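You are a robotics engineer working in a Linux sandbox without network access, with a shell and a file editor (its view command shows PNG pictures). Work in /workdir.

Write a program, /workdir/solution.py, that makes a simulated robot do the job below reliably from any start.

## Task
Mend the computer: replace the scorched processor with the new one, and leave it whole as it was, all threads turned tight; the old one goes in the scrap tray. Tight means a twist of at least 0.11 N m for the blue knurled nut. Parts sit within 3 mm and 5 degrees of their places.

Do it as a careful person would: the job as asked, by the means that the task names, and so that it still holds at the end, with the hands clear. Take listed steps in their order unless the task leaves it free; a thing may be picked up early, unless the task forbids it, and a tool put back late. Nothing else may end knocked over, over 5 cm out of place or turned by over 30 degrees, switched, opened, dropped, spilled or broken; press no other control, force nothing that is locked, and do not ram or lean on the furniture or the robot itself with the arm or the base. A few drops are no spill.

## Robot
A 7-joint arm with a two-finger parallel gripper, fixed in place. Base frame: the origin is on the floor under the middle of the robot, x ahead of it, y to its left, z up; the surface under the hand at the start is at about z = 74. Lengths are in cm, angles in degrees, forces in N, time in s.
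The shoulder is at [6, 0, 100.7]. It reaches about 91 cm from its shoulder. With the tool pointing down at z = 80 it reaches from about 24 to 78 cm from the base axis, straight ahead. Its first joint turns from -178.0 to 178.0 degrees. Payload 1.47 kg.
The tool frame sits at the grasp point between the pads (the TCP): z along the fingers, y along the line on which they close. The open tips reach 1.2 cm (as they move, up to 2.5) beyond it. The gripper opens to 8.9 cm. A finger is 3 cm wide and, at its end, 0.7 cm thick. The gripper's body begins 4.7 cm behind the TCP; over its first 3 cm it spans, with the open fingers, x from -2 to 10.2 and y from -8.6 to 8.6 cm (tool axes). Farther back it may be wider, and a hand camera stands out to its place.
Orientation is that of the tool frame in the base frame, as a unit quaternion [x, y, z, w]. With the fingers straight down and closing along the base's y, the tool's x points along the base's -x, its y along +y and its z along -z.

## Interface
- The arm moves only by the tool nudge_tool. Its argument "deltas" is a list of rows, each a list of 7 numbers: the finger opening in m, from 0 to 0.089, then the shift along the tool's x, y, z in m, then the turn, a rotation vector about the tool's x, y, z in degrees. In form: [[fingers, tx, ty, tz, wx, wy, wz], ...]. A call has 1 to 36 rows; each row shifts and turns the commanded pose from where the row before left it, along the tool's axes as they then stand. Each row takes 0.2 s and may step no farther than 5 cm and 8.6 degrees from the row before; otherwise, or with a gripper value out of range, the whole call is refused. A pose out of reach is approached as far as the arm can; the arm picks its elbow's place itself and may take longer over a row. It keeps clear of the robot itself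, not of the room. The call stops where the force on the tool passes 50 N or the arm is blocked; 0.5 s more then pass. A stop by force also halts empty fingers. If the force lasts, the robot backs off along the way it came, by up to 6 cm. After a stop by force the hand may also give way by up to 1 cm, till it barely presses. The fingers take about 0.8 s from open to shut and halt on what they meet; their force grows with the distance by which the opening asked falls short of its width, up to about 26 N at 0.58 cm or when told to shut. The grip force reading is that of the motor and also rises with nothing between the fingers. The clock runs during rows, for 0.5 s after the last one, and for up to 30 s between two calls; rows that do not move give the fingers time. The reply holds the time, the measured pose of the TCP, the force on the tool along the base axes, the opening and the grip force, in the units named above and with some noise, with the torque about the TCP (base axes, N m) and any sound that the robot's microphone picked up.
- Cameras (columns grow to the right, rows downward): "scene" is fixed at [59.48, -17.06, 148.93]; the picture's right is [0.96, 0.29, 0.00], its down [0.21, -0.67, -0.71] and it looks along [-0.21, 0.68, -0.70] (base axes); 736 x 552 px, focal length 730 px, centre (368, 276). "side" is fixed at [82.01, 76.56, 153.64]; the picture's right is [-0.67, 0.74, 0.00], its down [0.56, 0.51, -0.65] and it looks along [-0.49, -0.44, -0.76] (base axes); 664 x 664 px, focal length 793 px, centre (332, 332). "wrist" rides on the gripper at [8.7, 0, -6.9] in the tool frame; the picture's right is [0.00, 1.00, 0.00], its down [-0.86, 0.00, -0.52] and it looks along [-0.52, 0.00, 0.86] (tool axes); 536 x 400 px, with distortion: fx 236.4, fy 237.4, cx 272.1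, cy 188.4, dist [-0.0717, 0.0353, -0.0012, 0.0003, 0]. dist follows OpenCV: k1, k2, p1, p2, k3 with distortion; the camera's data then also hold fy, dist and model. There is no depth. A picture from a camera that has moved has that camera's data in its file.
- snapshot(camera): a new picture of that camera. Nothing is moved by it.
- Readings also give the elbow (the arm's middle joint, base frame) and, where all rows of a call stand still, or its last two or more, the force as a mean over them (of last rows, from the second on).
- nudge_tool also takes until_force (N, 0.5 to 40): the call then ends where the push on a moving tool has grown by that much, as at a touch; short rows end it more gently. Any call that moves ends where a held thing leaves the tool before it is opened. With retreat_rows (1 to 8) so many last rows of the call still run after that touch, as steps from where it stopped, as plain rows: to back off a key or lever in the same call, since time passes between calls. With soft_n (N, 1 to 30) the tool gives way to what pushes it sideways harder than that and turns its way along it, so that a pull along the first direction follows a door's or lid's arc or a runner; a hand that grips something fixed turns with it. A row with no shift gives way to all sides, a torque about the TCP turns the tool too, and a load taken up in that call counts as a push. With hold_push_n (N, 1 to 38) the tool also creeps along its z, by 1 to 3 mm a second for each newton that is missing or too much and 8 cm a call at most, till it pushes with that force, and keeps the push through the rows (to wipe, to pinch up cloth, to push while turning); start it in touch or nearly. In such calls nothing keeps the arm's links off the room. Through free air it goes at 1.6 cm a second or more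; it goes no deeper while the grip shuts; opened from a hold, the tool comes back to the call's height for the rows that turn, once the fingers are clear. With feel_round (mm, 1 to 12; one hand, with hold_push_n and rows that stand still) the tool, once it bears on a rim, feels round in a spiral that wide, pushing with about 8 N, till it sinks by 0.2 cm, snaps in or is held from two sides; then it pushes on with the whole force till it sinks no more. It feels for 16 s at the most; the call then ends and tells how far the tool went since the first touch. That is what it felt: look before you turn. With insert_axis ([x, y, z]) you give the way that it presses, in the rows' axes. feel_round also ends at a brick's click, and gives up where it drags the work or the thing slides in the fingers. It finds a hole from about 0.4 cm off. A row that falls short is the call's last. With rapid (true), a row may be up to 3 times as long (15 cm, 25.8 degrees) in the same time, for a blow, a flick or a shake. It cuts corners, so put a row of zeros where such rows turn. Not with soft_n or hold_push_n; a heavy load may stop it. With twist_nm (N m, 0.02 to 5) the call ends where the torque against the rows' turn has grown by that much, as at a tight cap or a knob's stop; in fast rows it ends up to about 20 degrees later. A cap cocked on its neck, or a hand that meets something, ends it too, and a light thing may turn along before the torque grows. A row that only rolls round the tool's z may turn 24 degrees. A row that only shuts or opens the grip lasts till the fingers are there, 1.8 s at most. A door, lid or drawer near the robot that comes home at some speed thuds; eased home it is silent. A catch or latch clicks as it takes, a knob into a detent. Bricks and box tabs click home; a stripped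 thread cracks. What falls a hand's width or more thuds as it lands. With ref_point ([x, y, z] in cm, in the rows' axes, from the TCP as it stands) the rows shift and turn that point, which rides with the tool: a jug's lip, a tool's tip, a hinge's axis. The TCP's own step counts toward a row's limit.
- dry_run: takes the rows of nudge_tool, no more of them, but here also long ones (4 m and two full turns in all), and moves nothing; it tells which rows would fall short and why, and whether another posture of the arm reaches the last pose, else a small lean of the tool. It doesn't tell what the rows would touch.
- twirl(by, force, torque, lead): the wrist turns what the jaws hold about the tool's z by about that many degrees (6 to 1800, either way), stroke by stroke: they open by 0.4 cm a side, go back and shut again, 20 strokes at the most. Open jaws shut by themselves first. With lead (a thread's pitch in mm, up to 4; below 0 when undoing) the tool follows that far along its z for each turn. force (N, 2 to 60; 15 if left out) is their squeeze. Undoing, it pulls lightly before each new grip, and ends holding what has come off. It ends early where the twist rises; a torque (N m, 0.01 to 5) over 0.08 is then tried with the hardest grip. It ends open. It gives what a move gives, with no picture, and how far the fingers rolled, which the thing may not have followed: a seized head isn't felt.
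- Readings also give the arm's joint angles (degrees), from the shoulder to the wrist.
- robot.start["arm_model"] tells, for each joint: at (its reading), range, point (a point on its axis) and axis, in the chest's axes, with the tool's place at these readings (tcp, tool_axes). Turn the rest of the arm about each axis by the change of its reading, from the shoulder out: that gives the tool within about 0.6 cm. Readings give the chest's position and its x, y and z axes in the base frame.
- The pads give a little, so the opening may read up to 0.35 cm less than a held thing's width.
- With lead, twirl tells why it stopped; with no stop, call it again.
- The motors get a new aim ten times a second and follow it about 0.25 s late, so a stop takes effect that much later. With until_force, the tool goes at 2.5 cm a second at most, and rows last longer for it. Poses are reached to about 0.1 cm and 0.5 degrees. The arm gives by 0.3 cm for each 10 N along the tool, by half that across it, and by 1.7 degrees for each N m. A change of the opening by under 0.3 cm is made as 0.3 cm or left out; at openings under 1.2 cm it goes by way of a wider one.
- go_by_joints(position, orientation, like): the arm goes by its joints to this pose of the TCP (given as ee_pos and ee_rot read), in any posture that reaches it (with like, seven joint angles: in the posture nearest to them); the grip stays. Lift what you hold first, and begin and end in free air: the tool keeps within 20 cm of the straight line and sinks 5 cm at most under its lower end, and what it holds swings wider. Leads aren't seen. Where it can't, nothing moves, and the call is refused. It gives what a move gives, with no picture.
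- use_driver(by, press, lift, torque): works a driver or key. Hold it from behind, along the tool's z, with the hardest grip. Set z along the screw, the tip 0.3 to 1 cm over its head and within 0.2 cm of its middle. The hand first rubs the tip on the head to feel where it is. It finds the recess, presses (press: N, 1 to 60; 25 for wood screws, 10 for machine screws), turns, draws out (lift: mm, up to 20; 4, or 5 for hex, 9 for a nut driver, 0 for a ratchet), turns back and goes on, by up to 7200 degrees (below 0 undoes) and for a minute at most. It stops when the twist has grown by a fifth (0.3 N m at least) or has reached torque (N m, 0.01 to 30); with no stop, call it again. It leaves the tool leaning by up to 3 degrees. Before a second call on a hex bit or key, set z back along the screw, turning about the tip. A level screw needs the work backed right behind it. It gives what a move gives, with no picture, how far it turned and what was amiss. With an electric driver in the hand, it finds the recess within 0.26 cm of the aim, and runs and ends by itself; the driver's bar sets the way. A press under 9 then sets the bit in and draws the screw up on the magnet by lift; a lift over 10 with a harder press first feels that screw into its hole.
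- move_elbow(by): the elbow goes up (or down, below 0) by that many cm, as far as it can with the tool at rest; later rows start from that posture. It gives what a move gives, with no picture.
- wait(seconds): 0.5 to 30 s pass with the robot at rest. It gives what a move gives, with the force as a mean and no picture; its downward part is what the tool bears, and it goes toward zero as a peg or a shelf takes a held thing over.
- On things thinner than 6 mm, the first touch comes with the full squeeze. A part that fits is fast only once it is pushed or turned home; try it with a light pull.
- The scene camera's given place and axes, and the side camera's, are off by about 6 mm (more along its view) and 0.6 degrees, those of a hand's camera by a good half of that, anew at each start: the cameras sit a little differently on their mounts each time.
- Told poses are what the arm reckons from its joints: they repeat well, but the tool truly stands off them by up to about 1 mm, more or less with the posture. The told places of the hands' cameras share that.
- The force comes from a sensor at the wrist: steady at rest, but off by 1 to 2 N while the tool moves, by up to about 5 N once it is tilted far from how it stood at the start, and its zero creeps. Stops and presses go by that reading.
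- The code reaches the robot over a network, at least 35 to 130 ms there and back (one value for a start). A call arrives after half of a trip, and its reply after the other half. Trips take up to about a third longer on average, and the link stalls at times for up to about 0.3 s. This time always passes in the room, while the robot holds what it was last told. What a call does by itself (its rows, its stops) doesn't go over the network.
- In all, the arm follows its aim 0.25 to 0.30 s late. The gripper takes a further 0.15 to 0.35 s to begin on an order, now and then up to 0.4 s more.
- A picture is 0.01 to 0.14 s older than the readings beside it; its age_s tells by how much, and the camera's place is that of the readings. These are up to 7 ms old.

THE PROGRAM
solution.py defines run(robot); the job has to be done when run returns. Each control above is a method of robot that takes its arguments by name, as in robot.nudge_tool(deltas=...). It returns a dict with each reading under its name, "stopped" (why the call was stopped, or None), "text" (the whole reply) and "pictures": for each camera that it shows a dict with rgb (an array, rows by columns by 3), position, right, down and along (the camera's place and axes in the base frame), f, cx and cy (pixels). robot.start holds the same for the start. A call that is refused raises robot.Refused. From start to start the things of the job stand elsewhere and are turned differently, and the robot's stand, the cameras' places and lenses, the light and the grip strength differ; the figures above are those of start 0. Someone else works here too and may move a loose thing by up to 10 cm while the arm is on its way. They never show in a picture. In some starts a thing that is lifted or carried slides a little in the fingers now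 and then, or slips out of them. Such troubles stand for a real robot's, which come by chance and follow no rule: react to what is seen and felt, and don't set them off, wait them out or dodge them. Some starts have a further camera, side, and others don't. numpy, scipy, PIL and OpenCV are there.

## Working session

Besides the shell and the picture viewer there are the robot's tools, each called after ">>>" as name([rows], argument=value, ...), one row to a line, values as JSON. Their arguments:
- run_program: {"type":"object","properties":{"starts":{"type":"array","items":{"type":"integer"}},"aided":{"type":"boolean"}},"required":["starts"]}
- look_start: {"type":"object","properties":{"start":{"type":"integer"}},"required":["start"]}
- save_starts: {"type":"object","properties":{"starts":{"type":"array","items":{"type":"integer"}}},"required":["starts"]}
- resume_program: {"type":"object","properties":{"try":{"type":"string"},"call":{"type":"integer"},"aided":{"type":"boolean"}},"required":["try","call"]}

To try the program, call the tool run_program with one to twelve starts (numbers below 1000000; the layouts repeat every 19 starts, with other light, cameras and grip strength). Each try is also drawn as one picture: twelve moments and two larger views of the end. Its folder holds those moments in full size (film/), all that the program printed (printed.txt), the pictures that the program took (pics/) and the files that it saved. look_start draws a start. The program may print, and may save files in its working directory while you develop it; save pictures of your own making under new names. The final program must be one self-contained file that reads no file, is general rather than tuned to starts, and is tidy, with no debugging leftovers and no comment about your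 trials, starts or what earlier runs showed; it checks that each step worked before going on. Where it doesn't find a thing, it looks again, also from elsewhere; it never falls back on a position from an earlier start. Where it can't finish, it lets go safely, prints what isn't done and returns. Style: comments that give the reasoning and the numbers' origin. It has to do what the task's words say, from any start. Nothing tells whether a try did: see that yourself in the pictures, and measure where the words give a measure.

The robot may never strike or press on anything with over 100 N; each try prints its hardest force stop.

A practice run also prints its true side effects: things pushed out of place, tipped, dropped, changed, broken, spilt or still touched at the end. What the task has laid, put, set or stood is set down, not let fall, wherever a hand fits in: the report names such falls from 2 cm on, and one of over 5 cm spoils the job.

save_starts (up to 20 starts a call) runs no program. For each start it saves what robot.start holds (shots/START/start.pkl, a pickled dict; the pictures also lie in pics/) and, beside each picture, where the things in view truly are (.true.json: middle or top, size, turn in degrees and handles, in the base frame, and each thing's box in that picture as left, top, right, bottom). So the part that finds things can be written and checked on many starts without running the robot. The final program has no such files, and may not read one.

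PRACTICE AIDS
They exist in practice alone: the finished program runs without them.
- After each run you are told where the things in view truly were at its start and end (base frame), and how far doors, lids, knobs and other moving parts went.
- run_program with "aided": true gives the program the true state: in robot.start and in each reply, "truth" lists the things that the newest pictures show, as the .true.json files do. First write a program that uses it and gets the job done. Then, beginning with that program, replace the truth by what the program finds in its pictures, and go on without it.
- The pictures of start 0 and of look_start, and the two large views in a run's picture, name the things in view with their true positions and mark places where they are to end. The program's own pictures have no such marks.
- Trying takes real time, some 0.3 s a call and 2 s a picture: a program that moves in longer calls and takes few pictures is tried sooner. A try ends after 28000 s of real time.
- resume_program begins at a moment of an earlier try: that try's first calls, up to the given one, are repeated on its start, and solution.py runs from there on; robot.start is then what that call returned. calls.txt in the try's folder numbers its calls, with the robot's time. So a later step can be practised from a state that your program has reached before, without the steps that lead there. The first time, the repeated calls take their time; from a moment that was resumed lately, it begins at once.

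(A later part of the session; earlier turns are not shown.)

```bash
cd /workdir && cat src/a_geometry.py src/b_models.py src/c_vision.py
```

```text
"""Mend the computer: the scorched processor goes into the scrap tray, the new one into its socket.

The processor lies under a cooling block and a fan, which are threaded on two studs and held down by two knurled
nuts. So the nuts, the fan and the block are taken off and laid on the mat in front of the case, the processors are
changed, and all goes back in the opposite order. Last, the nuts are tightened by turns.

Each thing has a model made of coloured prisms. It is found by fitting that model to the colours and edges in the
pictures, first from afar and then from close by with the wrist camera, which is trued up on the computer itself.
Before each step the bench is looked over, and the step is chosen by how things then lie. That is also how the job
goes on after a part has slipped out of the fingers or has been moved.

Lengths are in cm, angles in degrees, forces in N. A pose is a 4 x 4 matrix, in the base frame unless said otherwise.
"""
from collections import namedtuple
from contextlib import suppress
from functools import lru_cache
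from itertools import islice

import cv2
import numpy as np
from scipy.optimize import least_squares
from scipy.spatial.transform import Rotation, Slerp

UP = np.array([0.0, 0.0, 1.0])


# ---------------------------------------------------------------- poses

def spin(vector):
    """Rotation matrix (or matrices) of a rotation vector in degrees."""
    return Rotation.from_rotvec(np.radians(np.asarray(vector, float))).as_matrix()


def spin_of(matrix):
    return np.degrees(Rotation.from_matrix(matrix).as_rotvec())


def pose(place=(0, 0, 0), axes=np.eye(3)):
    """4 x 4 pose; stacks of places or axes give a stack of poses."""
    place, axes = np.asarray(place, float), np.asarray(axes, float)
    T = np.zeros(np.broadcast_shapes(place.shape[:-1], axes.shape[:-2]) + (4, 4))
    T[..., :3, :3], T[..., :3, 3], T[..., 3, 3] = axes, place, 1
    return T


def level(x, y, z, yaw=0.0):
    """Pose of something upright."""
    return pose((x, y, z), spin([0, 0, yaw]))


def step(six):
    """Pose of a small shift (cm) and turn (degrees)."""
    return pose(six[..., :3], spin(six[..., 3:]))


def inverse(T):
    return np.linalg.inv(T)


def apply(T, points):
    """Points (n x 3) as moved by one pose or by each of a stack of poses."""
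    return np.asarray(points, float) @ np.swapaxes(T[..., :3, :3], -1, -2) + T[..., None, :3, 3]


def raised(T, by):
    return pose((0, 0, by)) @ T


def freedom(T, spread, axes=np.eye(3)):
    """The six steps by which T may be off: spread gives shifts along and turns about the axes."""
    return np.diag(spread) @ np.kron(np.eye(2), axes.T @ T[:3, :3])


def wrap(angle):
    return (angle + 180) % 360 - 180


def yaw_of(T):
    return np.degrees(np.arctan2(T[..., 1, 0], T[..., 0, 0]))


def tilt_of(T):
    return np.degrees(np.arccos(np.clip(T[..., 2, 2], -1, 1)))


def length(v):
    return np.linalg.norm(v, axis=-1)


def unit(v):
    return v / np.maximum(length(v), 1e-9)[..., None]


def grid(us, vs):
    return np.stack(np.meshgrid(us, vs), -1).reshape(-1, 2)


TURNS = np.array([level(0, 0, 0, yaw) for yaw in range(0, 360, 10)])


# ---------------------------------------------------------------- shapes

class Prism:
    """A convex outline (anticlockwise) drawn out from z0 to z1.

    colours names the colour of the top, the sides and the underside, or one for all three; 'any' stands for
    mirroring metal and mixed colours. sharp tells which edges show well in a picture: 'all', 'top' or 'none'.
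    """

    def __init__(self, outline, z0, z1, colours, sharp='all'):
        self.outline, self.z0, self.z1 = np.asarray(outline, float), z0, z1
        self.colours = colours.split() * (3 if ' ' not in colours else 1)
        self.sharp = sharp
        n = len(self.outline)
        self.low, self.high = np.c_[self.outline, [z0] * n], np.c_[self.outline, [z1] * n]
        sides = unit(np.cross(np.roll(self.low, -1, 0) - self.low, UP))
        self.normals = np.vstack([UP, -UP, sides])
        self.offsets = np.r_[z1, -z0, np.sum(sides * self.low, 1)]
        self.middle = (self.low + self.high).mean(0) / 2
        self.radius = length(self.low - self.middle).max()

    def moved(self, u, z):
        return Prism(self.outline + (u, 0), self.z0 + z, self.z1 + z, ' '.join(self.colours), self.sharp)

    def outside(self, points):
        """How far the points lie outside (below 0: inside)."""
        return (points @ self.normals.T - self.offsets).max(-1)

    def edges(self):
        """Each edge's ends, the normals of its two faces, and whether it is rounded."""
        n = len(self.outline)
        for i in range(n if self.sharp != 'none' else 0):
            j, side = (i + 1) % n, self.normals[2 + i]
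            yield self.high[i], self.high[j], UP, side, False
            if self.sharp == 'all':
                yield self.low[i], self.low[j], -UP, side, False
                yield self.low[j], self.high[j], side, self.normals[2 + j], n > 4

    def surface(self, spacing):
        """Points spread over the faces, with their normals, areas and colours."""
        def spread(a, b):
            count = max(1, round(abs(b - a) / spacing))
            return a + (b - a) * (np.arange(count) + 0.5) / count

        lo, hi = self.outline.min(0), self.outline.max(0)
        flat = np.array([(x, y, self.middle[2]) for x in spread(lo[0], hi[0]) for y in spread(lo[1], hi[1])])
        flat = flat[self.outside(flat) < 0.01]
        area = cv2.contourArea(self.outline.astype(np.float32)) / len(flat)
        for x, y, _ in flat:
            yield (x, y, self.z1), UP, area, self.colours[0]
            yield (x, y, self.z0), -UP, area, self.colours[2]
        if self.z1 - self.z0 > 0.05:
            for a, b, normal in zip(self.outline, np.roll(self.outline, -1, 0), self.normals[2:]):
                side = length(b - a)
                cells = [(*(a + (b - a) * s / side), z) for s in spread(0, side) for z in spread(self.z0, self.z1)]
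                for cell in cells:
                    yield cell, normal, side * (self.z1 - self.z0) / len(cells), self.colours[1]

    def shell(self, spacing):
        """Points all over the prism, its edges and corners too."""
        ring = np.vstack([np.linspace(a, b, int(np.ceil(length(b - a) / spacing)), endpoint=False)
                          for a, b in zip(self.outline, np.roll(self.outline, -1, 0))])
        heights = np.linspace(self.z0, self.z1, int(np.ceil((self.z1 - self.z0) / spacing)) + 1)
        ends = [at for at, normal, _, _ in self.surface(spacing) if normal[2]]
        return [(x, y, z) for z in heights for x, y in ring] + ends


def box(u0, u1, v0, v1, z0, z1, colours, sharp='all'):
    (u0, u1), (v0, v1) = sorted((u0, u1)), sorted((v0, v1))
    return Prism([(u0, v0), (u1, v0), (u1, v1), (u0, v1)], z0, z1, colours, sharp)


def disc(u, v, radius, z0, z1, colours, sharp='all'):
    n = 16 if radius > 0.7 else 8
    angles = (np.arange(n) + 0.5) * 2 * np.pi / n
    radius /= np.cos(np.pi / n) ** (2 / 3)  # the chords then lie on the circle on average
    return Prism(np.c_[u + radius * np.cos(angles), v + radius * np.sin(angles)], z0, z1, colours, sharp)


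class Shape:
    """A thing made of prisms, with the edges and the coloured skin that a camera can see."""

    def __init__(self, prisms, spacing=None):
        self.prisms = prisms
        self.corners = np.vstack([np.vstack([p.low, p.high]) for p in prisms])
        if spacing:
            self._cut_edges()
            self._spread_skin(spacing)

    def _cut_edges(self):
        """Edges are cut into pieces of up to 7 mm; pieces within another prism are no edges."""
        pieces = []
        for prism in self.prisms:
            for a, b, first, second, rounded in prism.edges():
                count = int(np.ceil(length(b - a) / 0.7))
                for k in range(count):
                    middle = a + (b - a) * (k + 0.5) / count
                    if all(other.outside(middle) > (0.005 if other.colours == prism.colours else -0.005)
                           for other in self.prisms if other is not prism):
                        pieces.append((middle, (b - a) / count, first, second, rounded))
        self.edge_at, self.edge_along, self.edge_first, self.edge_second, self.edge_round = map(np.array, zip(*pieces))

    def _spread_skin(self, spacing):
        cells = [cell for prism in self.prisms for cell in prism.surface(spacing)]
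        at, normal, area, colour = map(np.array, zip(*cells))
        bare = np.all([p.outside(at + 0.008 * normal) > 0 for p in self.prisms], 0)
        self.skin_at, self.skin_normal = at[bare], normal[bare]
        self.skin_area, self.skin_colour = area[bare], colour[bare]

    def outside(self, points):
        return np.min([prism.outside(points) for prism in self.prisms], 0)

    def shell(self):
        """Points all over the shape; on small prisms they lie too close for a stud to pass between them."""
        points = np.vstack([prism.shell(0.6 if prism.radius < 6 else 1.5) for prism in self.prisms])
        return points[self.outside(points) > -0.02]

    def cast(self, origin, rays):
        """Distance along unit rays to the shape (inf for a miss), and the prism that is met."""
        depth, met = np.full(len(rays), np.inf), np.full(len(rays), -1)
        for k, prism in enumerate(self.prisms):
            to = prism.middle - origin
            near = np.flatnonzero(rays @ to >= np.sqrt(to @ to - prism.radius ** 2)
                                  if to @ to > prism.radius ** 2 else np.ones(len(rays)))
            slope = rays[near] @ prism.normals.T
            t = (prism.offsets - prism.normals @ origin) / np.where(slope == 0, 1e-12, slope)
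            enter, leave = np.where(slope < 0, t, -np.inf).max(1), np.where(slope >= 0, t, np.inf).min(1)
            hit = (enter < leave) & (enter > 0) & (enter < depth[near])
            depth[near[hit]], met[near[hit]] = enter[hit], k
        return depth, met


# ---------------------------------------------------------------- the hand and the things of the job
# The hand's main sizes are given; those of its links and of the things are measured from close pictures of them.

WIDE = 8.89  # the fingers' full opening


def fingertip(width):
    """How far the fingertips reach beyond the TCP: they swing on 5.5 cm links, from 1.2 cm when open to 2.5."""
    return np.sqrt(5.5 ** 2 - (3.55 - (WIDE - width) / 2) ** 2) - 3.0


@lru_cache(None)
def hand_shape(width, margin=0.0):
    """The gripper in the tool frame: its body, the camera on its bracket, and the fingers with their links."""
    tip, half, m = fingertip(width), width / 2, margin
    prisms = [box(-2.1, 2.1, -5.2, 5.2, -8.0, -4.7 + m, 'any'), box(-3.9, 3.9, -5.2, 5.2, -24.0, -8.0, 'any'),
              box(3.9, 11.0, -1.6, 1.6, -11.0, -6.1, 'any')]
    for s in (-1, 1):
        prisms += [box(-1.55 - m, 1.55 + m, s * (half - m), s * (half + 0.7 + m), tip - 3.9, tip + m, 'any'),
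                   box(-1.0 - m, 1.0 + m, s * half, s * (half + 1.3 + m), tip - 4.6, tip - 0.9 + m, 'any'),
                   box(-1.55 - m, 1.55 + m, s * min(half + 0.3, 1.6), s * (half + 2.0 + m), -6.5, tip - 3.9 + m, 'any'),
                   box(-1.0 - m, 1.0 + m, s * half, s * (half + 3.6 + m), -7.5, tip - 5.2 + m, 'any'),
                   box(-1.0 - m, 1.0 + m, s * half, s * (half + 4.2), -10.0, -4.9 + m, 'any')]
    return Shape(prisms)


@lru_cache(None)
def hand_points(width):
    return hand_shape(width).shell()


def case_shape():
    """Origin on the table under the socket; u runs along the studs, v toward the ports."""
    prisms = [box(-10, 10, -9.55, 9.55, 0, 0.3, 'any', 'none'),  # floor
              box(-9.2, 9.2, -8.7, 8.7, 1.44, 1.6, 'board', 'none'),
              box(-10, 10, -9.55, -9.3, 0, 2.6, 'any', 'none'),  # front wall
              box(-10, 10, 9.3, 9.55, 0, 6.0, 'any', 'none'),  # back wall
              box(8.3, 8.55, -7.7, 5.3, 1.6, 4.0, 'any', 'none'),  # memory
              box(-0.58, 4.58, -8.35, -7.47, 1.6, 2.5, 'grey', 'top'),  # power plug
              disc(-6.21, -6.81, 0.93, 1.6, 1.88, 'grey any any', 'top'),  # coin cell
              Prism([(-3.9, -3.93), (-1.84, -3.93), (-3.9, -1.87)], 1.6, 1.61, 'yellow', 'top'),  # corner mark
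              box(-2.5, 2.5, -2, 2, 1.6, 2.44, 'grey', 'none'),  # socket
              box(-1.7, 1.7, -1.7, 1.7, 2.44, 2.45, 'yellow', 'top')]  # its pins
    prisms += [box(u0, u1, 6.5, 8.67, 1.6, top, 'grey any any', 'top') for u0, u1, top in  # ports
               ((-8.3, -5.3, 4.5), (-3.9, -2.1, 3.9), (-1.3, 0.5, 3.9), (1.22, 4.4, 2.9), (5.8, 7.4, 3.5))]
    prisms += [disc(-8.2, 3.8 - 1.3 * k, 0.4, 1.6, 2.5, 'any', 'top') for k in range(7)]  # capacitors
    for s in (-1, 1):
        prisms += [box(9.72 * s, 10 * s, -9.55, 9.55, 0, 2.6, 'any', 'none'),  # side wall
                   disc(4.6 * s, 0, 0.25, 1.6, 9.3, 'any', 'none')]  # stud
        for t in (-1, 1):  # the socket's corner posts
            prisms += [box(1.3 * s, 2.5 * s, 2.06 * t, 2.5 * t, 1.6, 2.75, 'grey', 'top'),
                       box(2.06 * s, 2.5 * s, 1.3 * t, 2.06 * t, 1.6, 2.75, 'grey', 'top')]
    return Shape(prisms, 1.0)


def tray_shape():
    """The walls taper toward the foot, so only the rim is a true edge."""
    prisms = [box(-5.9, 5.9, -4.4, 4.4, 0, 0.4, 'red', 'none')]
    for s in (-1, 1):
        prisms += [box(5.9 * s, 6.5 * s, -4.6, 4.6, 0.9, 2.5, 'red', 'top'),
                   box(-6.1, 6.1, 4.4 * s, 5 * s, 0.9, 2.5, 'red', 'top')]
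    return Shape(prisms, 1.0)


CASE, TRAY = case_shape(), tray_shape()
CARRIER = Shape([box(-4.25, 4.25, -4.25, 4.25, 0, 0.4, 'pink'),
                 box(-1.4, 1.4, -1.4, 1.4, 0.4, 1.8, 'any', 'none')], 0.8)  # the foam under the new processor

# A part's origin is its middle. The fan and the block have an ear on each side, with a hole for a stud.
NUT = Shape([disc(0, 0, 1.29, -0.2, 0.73, 'nut'), disc(0, 0, 0.7, -0.75, -0.2, 'nut'),
             disc(0, 0, 0.31, -0.76, 0.74, 'any')], 0.4)
FAN = Shape([box(-2.48, 2.48, -2.48, 2.48, -0.9, 0.89, 'dark'), box(-5.48, 5.48, -1.08, 1.08, 0.5, 0.89, 'dark'),
             disc(0, 0, 2.1, 0.89, 0.9, 'blades', 'none')], 0.6)
BLOCK = Shape([box(-2.5, 2.5, -2.5, 2.5, -1.69, 1.72, 'fins any any'),
               box(-2.49, 2.49, -2.49, 2.49, -1.7, -1.69, 'copper', 'none'),
               box(-5.51, 5.51, -1.09, 1.09, -1.4, -1.15, 'grey')], 0.6)

# A processor is keyed: its yellow corner has to point to the mark on the board, as it does in these frames.
CHIP = Shape([box(-2, 2, -2, 2, -0.275, -0.2, 'chip', 'top'),
              box(-1.77, 1.77, -1.77, 1.77, -0.2, 0.15, 'grey any any', 'top'),
              Prism([(-1.76, -1.76), (-0.41, -1.76), (-1.76, -0.41)], 0.15, 0.16, 'yellow', 'top')], 0.4)
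SCORCHED = Shape(CHIP.prisms + [disc(0, 0, 1.35, 0.15, 0.16, 'any', 'none')], 0.4)

# Where the parts' middles sit in the case.
CHIP_SEAT, BLOCK_SEAT, FAN_SEAT = level(0, 0, 2.76), level(0, 0, 4.72), level(0, 0, 7.32)
NUT_SEATS = level(-4.6, 0, 9.0), level(4.6, 0, 9.0)
STACK = (BLOCK, BLOCK_SEAT), (FAN, FAN_SEAT), (NUT, NUT_SEATS[0]), (NUT, NUT_SEATS[1])
COMPUTER = Shape(CASE.prisms + [p.moved(seat[0, 3], seat[2, 3]) for shape, seat in STACK for p in shape.prisms], 1.3)


# ---------------------------------------------------------------- pictures

def ramp(x, off, on):
    return np.clip((x - off) / (on - off), 0, 1)


def sample(image, pixels):
    """Bilinear values of an image at pixels (... x 2); 0 outside it."""
    flat = pixels.reshape(-1, 2).astype(np.float32)
    rows = np.vstack([flat, np.zeros((-len(flat) % 1024, 2), np.float32)]).reshape(-1, 1024, 2)
    values = cv2.remap(image, rows, None, cv2.INTER_LINEAR).reshape(len(rows) * 1024, -1)
    return values[:len(flat)].reshape(pixels.shape[:-1] + image.shape[2:])


def colour_layers(image):
    """How well each pixel fits each colour of the job, from 0 to 1.

    Colours are told by the log ratios of red and blue to green, which shade leaves nearly alone. The limits
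    lie between the ranges that the materials show under warm and cool, dim and bright light.
    """
    logs = np.log(image + 10)
    red, blue, bright = logs[..., 0] - logs[..., 1], logs[..., 2] - logs[..., 1], image.max(2)
    green = ramp(red, -0.12, -0.24) * ramp(blue, 0.15, 0.02)
    bluish = ramp(blue, 0.12, 0.3) * ramp(red, 0.05, -0.05)
    mat_level = np.median(np.append(bright[(green > 0.9) & (bright > 40)], 100))  # the measure of brightness
    # The board is the commonest blue. The nut's is greener by a third, or deeper by half where it mirrors the board.
    hue, deep, clearly_blue = -red / np.maximum(blue, 0.1), blue - red, (blue > 0.4) & (bright > 50)
    hue /= np.clip(np.median(np.append(hue[clearly_blue], 0.65)), 0.5, 0.75)
    deep /= np.clip(np.median(np.append(deep[clearly_blue], 0.9)), 0.7, 1.2)
    nut = np.maximum(ramp(hue, 1.15, 1.35), ramp(deep, 1.3, 1.5))
    neutral = ramp(np.abs(red - 0.02), 0.22, 0.12) * ramp(np.abs(blue + 0.05), 0.3, 0.18)
    grey = cv2.cvtColor(image, cv2.COLOR_RGB2GRAY)
    ribbed = cv2.GaussianBlur(np.abs(grey - cv2.GaussianBlur(grey, (0, 0), 2)), (0, 0), 2) / mat_level
    layers = {'mat': green * ramp(bright / mat_level, 0.4, 0.6),
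              'chip': green * ramp(bright / mat_level, 0.8, 0.55),
              'nut': bluish * nut,
              'board': bluish * (1 - nut),
              'red': ramp(red, 0.45, 0.7) * ramp(blue, -0.5, -0.3),
              'pink': ramp(red, 0.2, 0.35) * ramp(red, 0.85, 0.7) * ramp(blue, -0.1, 0.0),
              'yellow': ramp(blue, -0.3, -0.5) * ramp(red, 0.55, 0.4),
              'copper': ramp(blue, -0.25, -0.45) * ramp(red, 0.25, 0.4),
              'dark': ramp(bright / mat_level, 0.55, 0.35) * ramp(blue, 0.45, 0.25) * ramp(red, -0.35, -0.15),
              'grey': neutral * ramp(bright / mat_level, 0.3, 0.5),
              'fins': ramp(ribbed, 0.03, 0.08) * (1 - np.maximum(green, ramp(blue, 0.35, 0.5)))}
    layers['blades'] = np.maximum(layers['red'], 0.5 * layers['dark'])
    return layers


def told_camera(picture):
    axes = np.array([picture['right'], picture['down'], picture['along']], float).T
    return pose(picture['position'], Rotation.from_matrix(axes).as_matrix())


class View:
    """A picture with its camera's pose; for the wrist camera also the hand that shows in it."""

    def __init__(self, picture, camera, tool=None, width=None):
        self.camera = camera
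        self.focal = np.array([picture['f'], picture.get('fy', picture['f'])], float)
        self.centre = np.array([picture['cx'], picture['cy']], float)
        self.dist = np.array(picture.get('dist', np.zeros(5)), float)
        self.image = cv2.GaussianBlur(np.asarray(picture['rgb'], np.float32), (0, 0), 0.6)
        self.size = np.array(self.image.shape[1::-1])
        self.layers, self.soft = colour_layers(self.image), {1: self.image}
        self.tool = tool
        self.hand = [] if tool is None else [(hand_shape(round(width, 2), 0.12), tool)]

    @property
    def place(self):
        return self.camera[:3, 3]

    def blurred(self, blur):
        if blur not in self.soft:
            self.soft[blur] = cv2.GaussianBlur(self.image, (0, 0), 0.7 * blur)
        return self.soft[blur]

    def project(self, points, camera=None):
        """The pixels at which points show, by OpenCV's lens model."""
        camera = self.camera if camera is None else camera
        d = (points - camera[:3, 3]) @ camera[:3, :3]
        depth = np.maximum(d[..., 2], 0.01)
        x, y = d[..., 0] / depth, d[..., 1] / depth
        k1, k2, p1, p2, _ = self.dist
        r2 = np.minimum(x * x + y * y, 3)  # far outside the picture the lens's polynomial is not valid
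        k = 1 + r2 * (k1 + r2 * k2)
        bent = np.stack([x * k + 2 * p1 * x * y + p2 * (r2 + 2 * x * x),
                         y * k + p1 * (r2 + 2 * y * y) + 2 * p2 * x * y], -1)
        return bent * self.focal + self.centre

    def rays(self, pixels):
        flat = ((pixels - self.centre) / self.focal).reshape(-1, 1, 2)
        flat = cv2.undistortPoints(flat, np.eye(3), self.dist).reshape(-1, 2)
        return unit(np.c_[flat, np.ones(len(flat))]) @ self.camera[:3, :3].T

    def within(self, pixels, border=4):
        return np.all((pixels > border) & (pixels < self.size - border), -1)

    def depth(self, rays, things):
        """Distance along the rays to the nearest of the things, which are (shape, pose) pairs."""
        depths = [shape.cast(apply(inverse(T), [self.place])[0], rays @ T[:3, :3])[0] for shape, T in things]
        return np.min(depths + [np.full(len(rays), np.inf)], 0)

    def edges(self, shape, T, others):
        """The pieces of the shape's edges that this picture shows; a rounded one shows only as an outline."""
        to_camera = apply(inverse(T), [self.place])[0] - shape.edge_at
        first, second = (np.sum(unit(to_camera) * n, 1) > 0 for n in (shape.edge_first, shape.edge_second))
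        index = np.flatnonzero(np.where(shape.edge_round, first != second, first | second))
        ends = [apply(T, shape.edge_at[index] + s * shape.edge_along[index]) for s in (-0.4, 0.4)]
        pixels = [self.project(end) for end in ends]
        seen = self.within(pixels[0]) & self.within(pixels[1]) & (length(pixels[1] - pixels[0]) > 0.8)
        for end in ends:
            way = end - self.place
            seen &= self.depth(unit(way), [(shape, T)] + others + self.hand) > length(way) - 0.06
        return index[seen]

    def trace(self, shape, T, index):
        """Four pixels along each piece of edge, and the direction across it."""
        marks = np.array([-0.36, -0.12, 0.12, 0.36])[:, None]
        points = shape.edge_at[index, None] + marks * shape.edge_along[index, None]
        pixels = self.project(apply(T, points.reshape(-1, 3))).reshape(T.shape[:-2] + (len(index), 4, 2))
        return pixels, unit(pixels[..., 3, :] - pixels[..., 0, :])[..., ::-1] * (1, -1)

    def measure(self, shape, T, others, reach):
        """Where the picture has the shape's edges, looked for within reach pixels across each piece.

        Gives the pieces' middles on the shape, their pixels, the directions across and weights.
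        """
        index = self.edges(shape, T, others)
        if not len(index):
            return np.zeros((0, 3)), np.zeros((0, 2)), np.zeros((0, 2)), np.zeros(0)
        pixels, across = self.trace(shape, T, index)
        offsets = np.arange(-reach - 0.75, reach + 0.8, 0.25)
        profile = sample(self.image, pixels[:, :, None] + offsets[:, None] * across[:, None, None]).mean(1)
        slope, offsets = length(profile[:, 4:] - profile[:, :-4]), offsets[2:-2]
        peak = (slope[:, 1:-1] >= slope[:, :-2]) & (slope[:, 1:-1] >= slope[:, 2:])
        worth = peak * np.sqrt(slope[:, 1:-1]) * np.exp(-0.5 * (offsets[1:-1] / reach) ** 2)  # strong and near
        best, rows = worth.argmax(1) + 1, np.arange(len(index))
        a, b, c = (slope[rows, best + k] for k in (-1, 0, 1))
        found = offsets[best] + 0.125 * np.clip((c - a) / np.maximum(2 * b - a - c, 1e-3), -1, 1)  # a parabola's top
        weight = (worth.max(1) > 0) * ramp(b, 5, 25)  # grain alone makes slopes of up to about 5 levels a pixel
        middle = self.project(apply(T, shape.edge_at[index]))
        return shape.edge_at[index], middle + found[:, None] * across, across, weight


def misses(view, T, measured, camera=None):
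    """By how many pixels a pose misses measured edges."""
    at, pixels, across, _ = measured
    return np.sum((view.project(apply(T, at), camera) - pixels) * across, 1)


def polish(views, shape, T, steps, others, q):
    """Fit a pose to the edges in the pictures, from T moved by q times the steps by which it may be off.

    Gives the pose and the share of the edges in view that lie within 0.7 pixels of it.
    """
    def miss(q):
        return np.concatenate([misses(view, T @ step(q @ steps), m) for view, m in zip(views, measured)])

    for reach in (1.5, 1.0):
        measured = [view.measure(shape, T @ step(q @ steps), others, reach) for view in views]
        weight = np.concatenate([m[3] for m in measured])
        for _ in range(4):  # Gauss-Newton; an edge is good to about half a pixel, and one far off counts little
            r = miss(q)
            J = np.array([miss(q + 0.01 * e) - r for e in np.eye(6)]).T / 0.01
            w = weight / 0.5 ** 2 / (1 + (r / (0.4 * reach)) ** 2)
            q = q - np.linalg.solve(J.T * w @ J + np.eye(6), J.T * w @ r + q)
    return T @ step(q @ steps), np.sum((np.abs(miss(q)) < 0.7) * (weight > 0.1)) / max(len(weight), 12)


def calibrate(views, shape, seen_at, height=None):
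    """The wrist camera's true pose on the tool, and where a level shape stands.

    seen_at is the shape's pose as each picture alone has it. Turning the hand between the pictures tells
    the mount from the shape's place, save in height; a height that was felt settles that too.
    """
    told = inverse(views[0].tool) @ views[0].camera
    measured = [view.measure(shape, T, [], 1.0) for view, T in zip(views, seen_at)]

    def errors(x):
        mount, T, slips = told @ step(x[:6]), level(*x[6:10]), x[10:].reshape(-1, 6)
        edges = [misses(view, T, m, view.tool @ step(slip) @ mount) * np.sqrt(m[3]) / 0.5
                 for view, m, slip in zip(views, measured, slips)]
        felt = [] if height is None else [(x[8] - height) / 0.003]
        # The mount is off by about 0.4 cm and 0.4 degrees, a reading of the tool's pose by 0.02 cm and 0.06 degrees.
        return np.concatenate(edges + [x[:6] / 0.4, (slips / np.repeat([0.02, 0.06], 3)).ravel(), felt])

    x = least_squares(errors, np.r_[np.zeros(6), seen_at[0][:3, 3], yaw_of(seen_at[0]), np.zeros(6 * len(views))]).x
    return told @ step(x[:6]), level(*x[6:10])
```

```bash
cd /workdir && cat src/d_search.py src/e_arm.py
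```

```text
# ---------------------------------------------------------------- finding things

class Evidence:
    """What a picture says for a shape being here or there, given the other things known to be in it."""

    def __init__(self, view, shape, others):
        self.view, self.shape, self.others = view, shape, list(others)
        layers = view.layers
        self.depth, behind = self._backdrop()
        explained = sum(layers[name] * (behind == name) for name in layers)
        names, self.kind = np.unique(shape.skin_colour, return_inverse=True)
        self.worth = shape.skin_area * np.where(shape.skin_colour == 'yellow', 4, 1)  # a small mark, a rare colour
        self.share = np.bincount(self.kind, self.worth) * (names != 'any')
        maps = []
        for name in names:
            if name == 'any':  # mirroring metal has no colour of its own: it merely hides what is behind it
                maps.append(0.4 * (1 - 2 * explained) * (behind != 'any'))
            else:  # a colour that the backdrop may have as well counts less
                usual = np.maximum(explained, (behind == 'any') & (name in ('grey', 'dark', 'fins', 'chip')))
                maps.append(layers[name] * (1 - 0.7 * usual) - (1 - layers[name]) * (0.3 + 0.7 * explained))
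        self.maps = np.array(maps, np.float32)
        self.maps[:, [0, -1]] = self.maps[:, :, [0, -1]] = 0  # all beyond the picture is clipped onto its rim

    def _backdrop(self):
        """Depth and colour of the known things at each pixel, cast at every third."""
        view = self.view
        columns, rows = (np.arange(1, n + 2, 3.0) for n in view.size)
        rays = view.rays(grid(columns, rows))
        depth, colour = np.full(len(rays), np.inf), np.full(len(rays), 'any', 'U6')
        for shape, T in self.others + view.hand:
            origin, local = apply(inverse(T), [view.place])[0], rays @ T[:3, :3]
            d, met = shape.cast(origin, local)
            near = np.flatnonzero(d < depth)
            top = origin[2] + d[near] * local[near, 2] > np.array([p.z1 for p in shape.prisms])[met[near]] - 1e-3
            depth[near] = d[near]
            colour[near] = np.array([p.colours for p in shape.prisms])[met[near], np.where(top, 0, 1)]
        width, height = view.size
        return (a.reshape(len(rows), -1).repeat(3, 0).repeat(3, 1)[:height, :width] for a in (depth, colour))

    def at(self, points, kind):
        """The evidence at points, and whether nothing known hides them."""
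        x, y = np.moveaxis(np.clip(np.rint(self.view.project(points)), 0, self.view.size - 1).astype(int), -1, 0)
        return self.maps[kind, y, x], length(points - self.view.place) < self.depth[y, x] + 0.5

    def colour(self, poses):
        """Evidence summed over the pixels that each pose would cover, in units of the shape's usual outline."""
        points = apply(poses, self.shape.skin_at)
        way = self.view.place - points
        distance = length(way)
        facing = np.sum(way * (self.shape.skin_normal @ np.swapaxes(poses[..., :3, :3], -1, -2)), -1) / distance
        values, seen = self.at(points, self.kind)
        area = np.maximum(facing, 0) * self.worth * (distance.mean() / distance) ** 2
        return np.sum(area * values * seen, -1) / (0.3 * self.shape.skin_area.sum())

    def outline(self, poses, index, blur):
        """Mean contrast across the given pieces of edge, from 0 to 1, for each pose."""
        if not len(index):
            return np.zeros(len(poses))
        pixels, across = self.view.trace(self.shape, poses, index)
        image = self.view.blurred(blur)
        side = blur * across[..., None, :]
        contrast = length((sample(image, pixels + side) - sample(image, pixels - side)).mean(-2))
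        return np.sum(contrast / (contrast + 30), -1) / max(len(index), 12)  # under 12 pieces tell little


class Fit:
    """A pose for a shape, found round T, and how well the pictures bear it out.

    colour, outline and share (of the edges that are met) each run up to about 1.
    """

    def __init__(self, evidence, T, steps):
        shape, others, views = evidence[0].shape, evidence[0].others, [e.view for e in evidence]
        self.pose, self.share = polish(views, shape, T, steps, others, climb(evidence, T, steps))
        poses = self.pose[None]
        self.colour = np.mean([e.colour(poses) for e in evidence])
        self.outline = np.mean([e.outline(poses, e.view.edges(shape, self.pose, others), 1) for e in evidence])
        self.score = self.colour + 1.5 * self.outline + self.share


def climb(evidence, T, steps, rounds=9, count=120):
    """Search round a pose by drawing poses and closing in on the best; colour leads at first, edges at the end.

    Gives the multiples of the steps that lead to it.
    """
    rng = np.random.default_rng(0)
    mean, scatter = np.zeros(6), np.eye(6)
    for k in range(rounds):
        if k % 3 == 0:
            index = [e.view.edges(e.shape, T @ step(mean @ steps), e.others) for e in evidence]
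        q = mean + rng.standard_normal((count, 6)) @ np.linalg.cholesky(scatter).T
        q[0] = mean
        poses = T @ step(q @ steps)
        blur = 2 if k < rounds // 2 else 1
        score = np.mean([e.colour(poses) + 1.5 * e.outline(poses, i, blur) for e, i in zip(evidence, index)], 0)
        best = q[np.argsort(0.003 * np.sum(q[:, steps.any(1)] ** 2, 1) - score)[:count // 8]]
        scatter = 0.3 * scatter + 0.56 * (best - mean).T @ (best - mean) / len(best)
        mean = best.mean(0)
    return mean


def likely_places(evidence, places, count):
    """The few of many places round which the shape's colours gather best, whichever way it is turned."""
    shape = evidence[0].shape
    core = min(np.ptp(shape.corners, axis=0)[:2]) / 2
    angles = np.radians(np.arange(0, 360, 45))
    ring = np.c_[np.cos(angles), np.sin(angles), 0 * angles]
    inner, outer = np.vstack([0.3 * core * ring[::2], 0.75 * core * ring]), (1.5 * core + 0.5) * ring
    score = 0
    for e in evidence:
        for offsets, weight in ((inner, 1), (outer, -0.6)):
            values, seen = e.at(places[:, None] + offsets, slice(None))
            score = score + weight * np.mean(np.tensordot(e.share, np.maximum(values, 0), 1) * seen, 1)
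    chosen = []
    for _ in range(count):
        chosen.append(places[np.argmax(score)])
        score[length((places - chosen[-1])[:, :2]) < max(core, 1.5)] = -np.inf
    return chosen


def hunt(evidence, places, turns, spread, keep):
    """Fits of a shape near any of a few places and at any of the turns (poses about the origin), best first.

    The guesses to fit from are chosen by colour. They differ by 2 cm or 40 degrees, and each makes its place a
    little less attractive, so that a patch of the right colour cannot use them all up.
    """
    rng = np.random.default_rng(0)
    tries = np.repeat(turns, 1500 // len(turns), 0)
    poses = np.concatenate([pose(at) @ step(rng.standard_normal((len(tries), 6)) * spread) @ tries for at in places])
    score = np.mean([np.concatenate([e.colour(some) for some in np.array_split(poses, 20)]) for e in evidence], 0)
    fits = []
    for _ in range(keep):
        T = poses[np.argmax(score)]
        off = inverse(T) @ poses
        near = length(off[:, :3, 3]) < 2
        score[near] -= np.where(length(spin_of(off[near, :3, :3])) < 40, np.inf, 0.08)
        fits.append(Fit(evidence, T, freedom(T, spread)))
    return sorted(fits, key=lambda fit: -fit.score)


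# ---------------------------------------------------------------- the arm

class Failed(Exception):
    """A step did not work; the text says which."""


def hanging(heading, lean=(0, 0, 0)):
    """Tool axes with the fingers down and the camera toward heading, then leant by a rotation vector."""
    return spin(lean) @ spin(np.multiply.outer(heading, UP)) @ np.diag([1, -1, -1])


def attitude(T):
    """The heading and the lean of a tool pose, or of a stack of them."""
    lean = unit(np.cross(-UP, T[..., :3, 2])) * lean_of(T)[..., None]
    return yaw_of(spin(-lean) @ T[..., :3, :3]), lean


def lean_of(tool):
    return 180 - tilt_of(tool)


class Arm:
    """Moves in the base frame, made of nudge_tool's rows, and the newest readings."""

    def __init__(self, robot):
        self.robot, self.held_width = robot, None
        self._note(robot.start)
        self.asked = min(self.width, WIDE)
        model = robot.start['arm_model']
        shoulder, elbow, wrist, flange = np.array(model['point'], float)[[1, 3, 5, 6]]
        self.shoulder = shoulder + robot.start['chest position']
        self.span = length(elbow - shoulder) + length(wrist - elbow)
        self.wrist_back = (model['tcp'] - wrist) @ model['axis'][6]
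        self.wrist_aside = length(np.cross(flange - wrist, model['axis'][6]))

    def _note(self, reply):
        self.pose = pose(reply['ee_pos'], Rotation.from_quat(reply['ee_rot']).as_matrix())
        self.width, self.roll, self.stopped = reply['grip_width'], reply['joint angles'][6], reply['stopped']
        self.push, self.twist = reply['ft_force'][2], reply['wrist_torque'][2]

    @property
    def z(self):
        return self.pose[2, 3]

    def bearing(self, T):
        return np.degrees(np.arctan2(T[..., 1, 3] - self.shoulder[1], T[..., 0, 3] - self.shoulder[0]))

    def turn_to(self, T):
        """The change of heading that leads to T without passing the last joint's stop, and that joint's angle."""
        swing = wrap(self.bearing(T) - self.bearing(self.pose))
        roll = wrap(self.roll + swing - attitude(T)[0] + attitude(self.pose)[0])
        return self.roll + swing - roll, roll

    def wrist_at(self, T):
        """About where the arm's wrist is when the tool is at T."""
        inward = unit((self.shoulder - T[..., :3, 3]) * (1, 1, 0))
        aside = np.einsum('...ij,...j->...i', spin(attitude(T)[1]), inward)
        return T[..., :3, 3] - self.wrist_back * T[..., :3, 2] + self.wrist_aside * aside

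    def reaches(self, T):
        """Whether the arm can hold T without being stretched, folded up or at the last joint's stop (175 degrees).

        The more the hand leans, the less well that joint's angle is foreseen.
        """
        wrist = self.wrist_at(T)
        return ((length(wrist - self.shoulder) < self.span - 0.8) & (length((wrist - self.shoulder)[..., :2]) > 13)
                & (length(T[..., :2, 3]) > 26) & (np.abs(self.turn_to(T)[1]) < 160 - 0.4 * lean_of(T)))

    def run(self, steps, **options):
        """Make each step (a pose seen from the one before) in one row. Tells whether all were made.

        Fingers that close by more than their pads can give (0.35 cm) have lost what they held.
        """
        rows = [[self.asked / 100, *(S[:3, 3] / 100).tolist(), *spin_of(S[:3, :3]).tolist()] for S in steps]
        for k in range(0, len(rows), 36):
            try:
                self._note(self.robot.nudge_tool(deltas=rows[k:k + 36], **options))
            except self.robot.Refused as refusal:
                raise Failed(f'a move was refused: {refusal}') from refusal
            if self.held_width and (self.width < self.held_width - 0.35 or 'left the tool' in (self.stopped or '')):
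                self.held_width = None
                raise Failed('a part slipped out of the fingers')
            if self.stopped:
                return False
        return True

    def rest(self):
        """Stand still for two rows, which gives a sharp picture and the force as a mean."""
        self.run([np.eye(4)] * 2)

    def untwist(self, T):
        """Go to a pose close by in the posture that has the elbow in the upright plane through the hand.

        The angles are those of a hand that hangs 38 cm out and 34 cm above the table, with the camera outward.
        If the move is refused, the posture that the arm has will serve as well, though less exactly.
        """
        place, turn = T[:3, 3].tolist(), Rotation.from_matrix(T[:3, :3]).as_quat().tolist()
        like = [float(self.bearing(T)), -19, 0, 118, 0, 81, 0]
        with suppress(self.robot.Refused):
            self._note(self.robot.go_by_joints(position=place, orientation=turn, like=like))

    def follow(self, poses, pace, **options):
        """Go through the poses at pace cm a row, turning by 7 degrees a row at most."""
        poses = np.array([self.pose, *poses])
        turns = Rotation.from_matrix(poses[:, :3, :3])
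        shifts = length(np.diff(poses[:, :3, 3], axis=0))
        angles = np.degrees((turns[:-1].inv() * turns[1:]).magnitude())
        marks = np.r_[0, np.cumsum(np.maximum(shifts / pace, angles / 7) + 1e-6)]
        at = np.linspace(0, marks[-1], int(np.ceil(marks[-1])) + 1)
        places = np.array([np.interp(at, marks, c) for c in poses[:, :3, 3].T]).T
        path = pose(places, Slerp(marks, turns)(at).as_matrix())
        return self.run(inverse(path[:-1]) @ path[1:], **options)

    def shift(self, by, pace, **options):
        return self.follow([pose(by) @ self.pose], pace, **options)

    def settle(self, T, within):
        """Get to a pose close by: within so many cm across, four times that in height, and twelve times in degrees.

        The joints stick by about 0.5 mm and then let go, so that correcting all of an error overshoots.
        """
        self.follow([T], 0.8)
        for tries in range(12):
            error = inverse(self.pose) @ T
            shift, turn = error[:3, 3], spin_of(error[:3, :3])
            if max(length((T - self.pose)[:2, 3]), length(shift) / 4, length(turn) / 12) < within + 0.002 * tries:
                return
            self.run([step(0.5 * np.r_[shift, turn])])

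    def feel_to(self, z, pace=0.06, way=UP):
        """Go up or down to a height unless something is in the way. Tells whether it got there.

        The reading is off by up to 2 N in motion, so a touch is taken as 2.5 N and has to come twice at one height.
        """
        sign = np.sign(z - self.z)
        for _ in range(6):
            before = self.z
            if not self.shift((z - self.z) * way, pace, until_force=2.5) and sign * (self.z - before) < 0.12:
                return False
            if sign * (z - self.z) < 0.05 and not self.stopped:
                break
        return not self.stopped

    def feel_height(self, lowest):
        """The height at which the tool begins to bear on something below it, or None."""
        self.rest()
        free = self.push
        if not self.feel_to(lowest):
            for _ in range(8):
                self.rest()
                if self.push - free > 1.5:
                    return self.z + (self.push - free) * 0.03  # the arm gives 0.3 cm for 10 N
                self.shift(-0.05 * UP, 1)
        return None

    def spin_by(self, angle, pace=24, **options):
        """Roll about the fingers' axis by up to pace degrees a row; above 0 is clockwise seen from above."""
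        rows = max(1, int(np.ceil(abs(angle) / pace)))
        return self.run([level(0, 0, 0, angle / rows)] * rows, **options)

    def open(self, width):
        self.held_width = None
        if abs(width - self.asked) > 0.01:
            self.asked = width
            self.run([np.eye(4)])

    def shut_on(self, width):
        """Grip with the full force, which takes asking for 0.58 cm less. Tells whether a thing that wide is held."""
        self.open(max(width - 0.75, 0))
        if abs(self.width - width) > 0.35:  # the fingers may begin late
            self.rest()
        self.held_width = self.width if abs(self.width - width) <= 0.35 else None
        return self.held_width is not None


# ---------------------------------------------------------------- room to move

class Room:
    """A height map of the bench round the case, a metre square."""
    CELL, SIZE = 0.15, 667

    def __init__(self, case, views):
        """The mat is free ground where a picture shows it. What falls may roll some way off its front and sides."""
        self.table, self.corner = case[2, 3], case[:2, 3] - self.CELL * self.SIZE / 2
        cells = np.arange(self.SIZE) * self.CELL
        points = np.c_[grid(cells, cells) + self.corner, np.full(self.SIZE ** 2, self.table)]
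        green = np.max([sample(np.float32(view.layers['mat']), view.project(points)) for view in views], 0) > 0.4
        green = cv2.morphologyEx(np.uint8(green).reshape(self.SIZE, -1), cv2.MORPH_OPEN, np.ones((7, 7)))
        _, labels, stats, _ = cv2.connectedComponentsWithStats(green)
        if len(stats) < 2:
            raise Failed('the mat is not to be seen')
        self.mat = labels == 1 + np.argmax(stats[1:, cv2.CC_STAT_AREA])
        hull = cv2.convexHull(np.argwhere(self.mat)[:, ::-1].astype(np.int32))
        outline = cv2.approxPolyDP(hull, 4, True)[:, 0] * self.CELL + self.corner
        self.shape = Shape([Prism(outline, self.table - 0.1, self.table, 'mat')])
        self.beyond = cv2.fillConvexPoly(np.ones_like(green), hull, 0)
        self.behind = (apply(inverse(case), points)[:, 1] > 0).reshape(green.shape)
        self.near = self.CELL * cv2.distanceTransform(self.beyond, cv2.DIST_L2, 5) < np.where(self.behind, 2, 8)
        self.heights = None

    def cell(self, points):
        return np.clip(np.rint((points[..., :2] - self.corner) / self.CELL), 0, self.SIZE - 1).astype(np.int32)

    def furnish(self, things):
        """Draw these things into the map, and the leaflet behind the mat: 27 cm high, leaning back 1 for 1.8."""
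        heights = np.zeros(self.mat.shape, np.float32)
        prisms = [apply(T, np.vstack([p.low, p.high])) for shape, T in things for p in shape.prisms]
        for corners in sorted(prisms, key=lambda c: c[:, 2].max()):
            cv2.fillConvexPoly(heights, cv2.convexHull(self.cell(corners)), float(corners[:, 2].max()))
        off_mat = self.CELL * cv2.distanceTransform(self.beyond * (heights == 0), cv2.DIST_L2, 5)
        ground = self.table + self.behind * np.minimum(1.8 * off_mat, 27)
        self.heights = {0: np.maximum(heights, np.float32(ground))}
        return self

    def under(self, points, margin=0):
        """The greatest height within margin cm of each point."""
        if margin not in self.heights:
            size = 2 * round(margin / self.CELL) + 1
            brush = cv2.getStructuringElement(cv2.MORPH_ELLIPSE, (size, size))
            self.heights[margin] = cv2.dilate(self.heights[0], brush)
        cell = self.cell(points)
        return self.heights[margin][cell[..., 1], cell[..., 0]]

    def clearance(self, points, margin):
        """How far a cloud of points (or each of a stack) stays above all that is within margin cm of it."""
        return np.min(points[..., 2] - self.under(points, margin), -1)

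    def on_mat(self, points):
        cell = self.cell(points)
        return self.mat[cell[..., 1], cell[..., 0]]

    def near_mat(self, points):
        cell = self.cell(points)
        return self.near[cell[..., 1], cell[..., 0]]

    def route(self, arm, goal, points, margin, low):
        """Tool poses that lead to goal and keep the points (in the tool frame) margin cm off everything.

        It begins and ends with upright legs. A low route hugs the ground and goes round what is tall,
        so that a part has not far to fall.
        """
        start, (heading, lean) = arm.pose, attitude(arm.pose)
        s = np.linspace(0, 1, 49)
        axes = hanging(heading + s * arm.turn_to(goal)[0], lean + np.outer(s, attitude(goal)[1] - lean))
        cloud = np.float32(points @ np.swapaxes(axes, 1, 2))
        a, b = start[:3, 3], goal[:3, 3]
        detours = [end + 8 * way for end in (a, b) for way in TURNS[::3, :3, 0]] if low else []
        best = np.inf, None
        for via in [(a + b) / 2] + detours:
            marks = np.cumsum([0, length((via - a)[:2]) + 1e-6, length((b - via)[:2]) + 1e-6])
            along = s * marks[-1]
            track = np.c_[[np.interp(along, marks, [a[k], via[k], b[k]]) for k in (0, 1)] + [0 * s]].T
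            z = margin - self.clearance(cloud + np.float32(track[:, None]), margin)
            z = np.maximum(z, np.r_[a[2], 0 * s[2:], b[2]] if low else a[2] + s * (b[2] - a[2]))
            z = np.minimum(np.maximum.accumulate(z), np.maximum.accumulate(z[::-1])[::-1])  # no dips on the way
            z = np.max(z - 2.5 * np.abs(along[:, None] - along), 1)  # no steeper than the lagging arm follows
            track[:, 2] = z
            way = np.vstack([a, track, b])
            cost = length(np.diff(way, axis=0)) @ (1 + 0.3 * (way[1:, 2] - min(a[2], b[2])))  # length, dearer aloft
            cost += 100 * np.mean(~arm.reaches(pose(track, axes)))
            best = min(best, (cost, track), key=lambda pair: pair[0])
        return [*pose(best[1], axes), goal]
```

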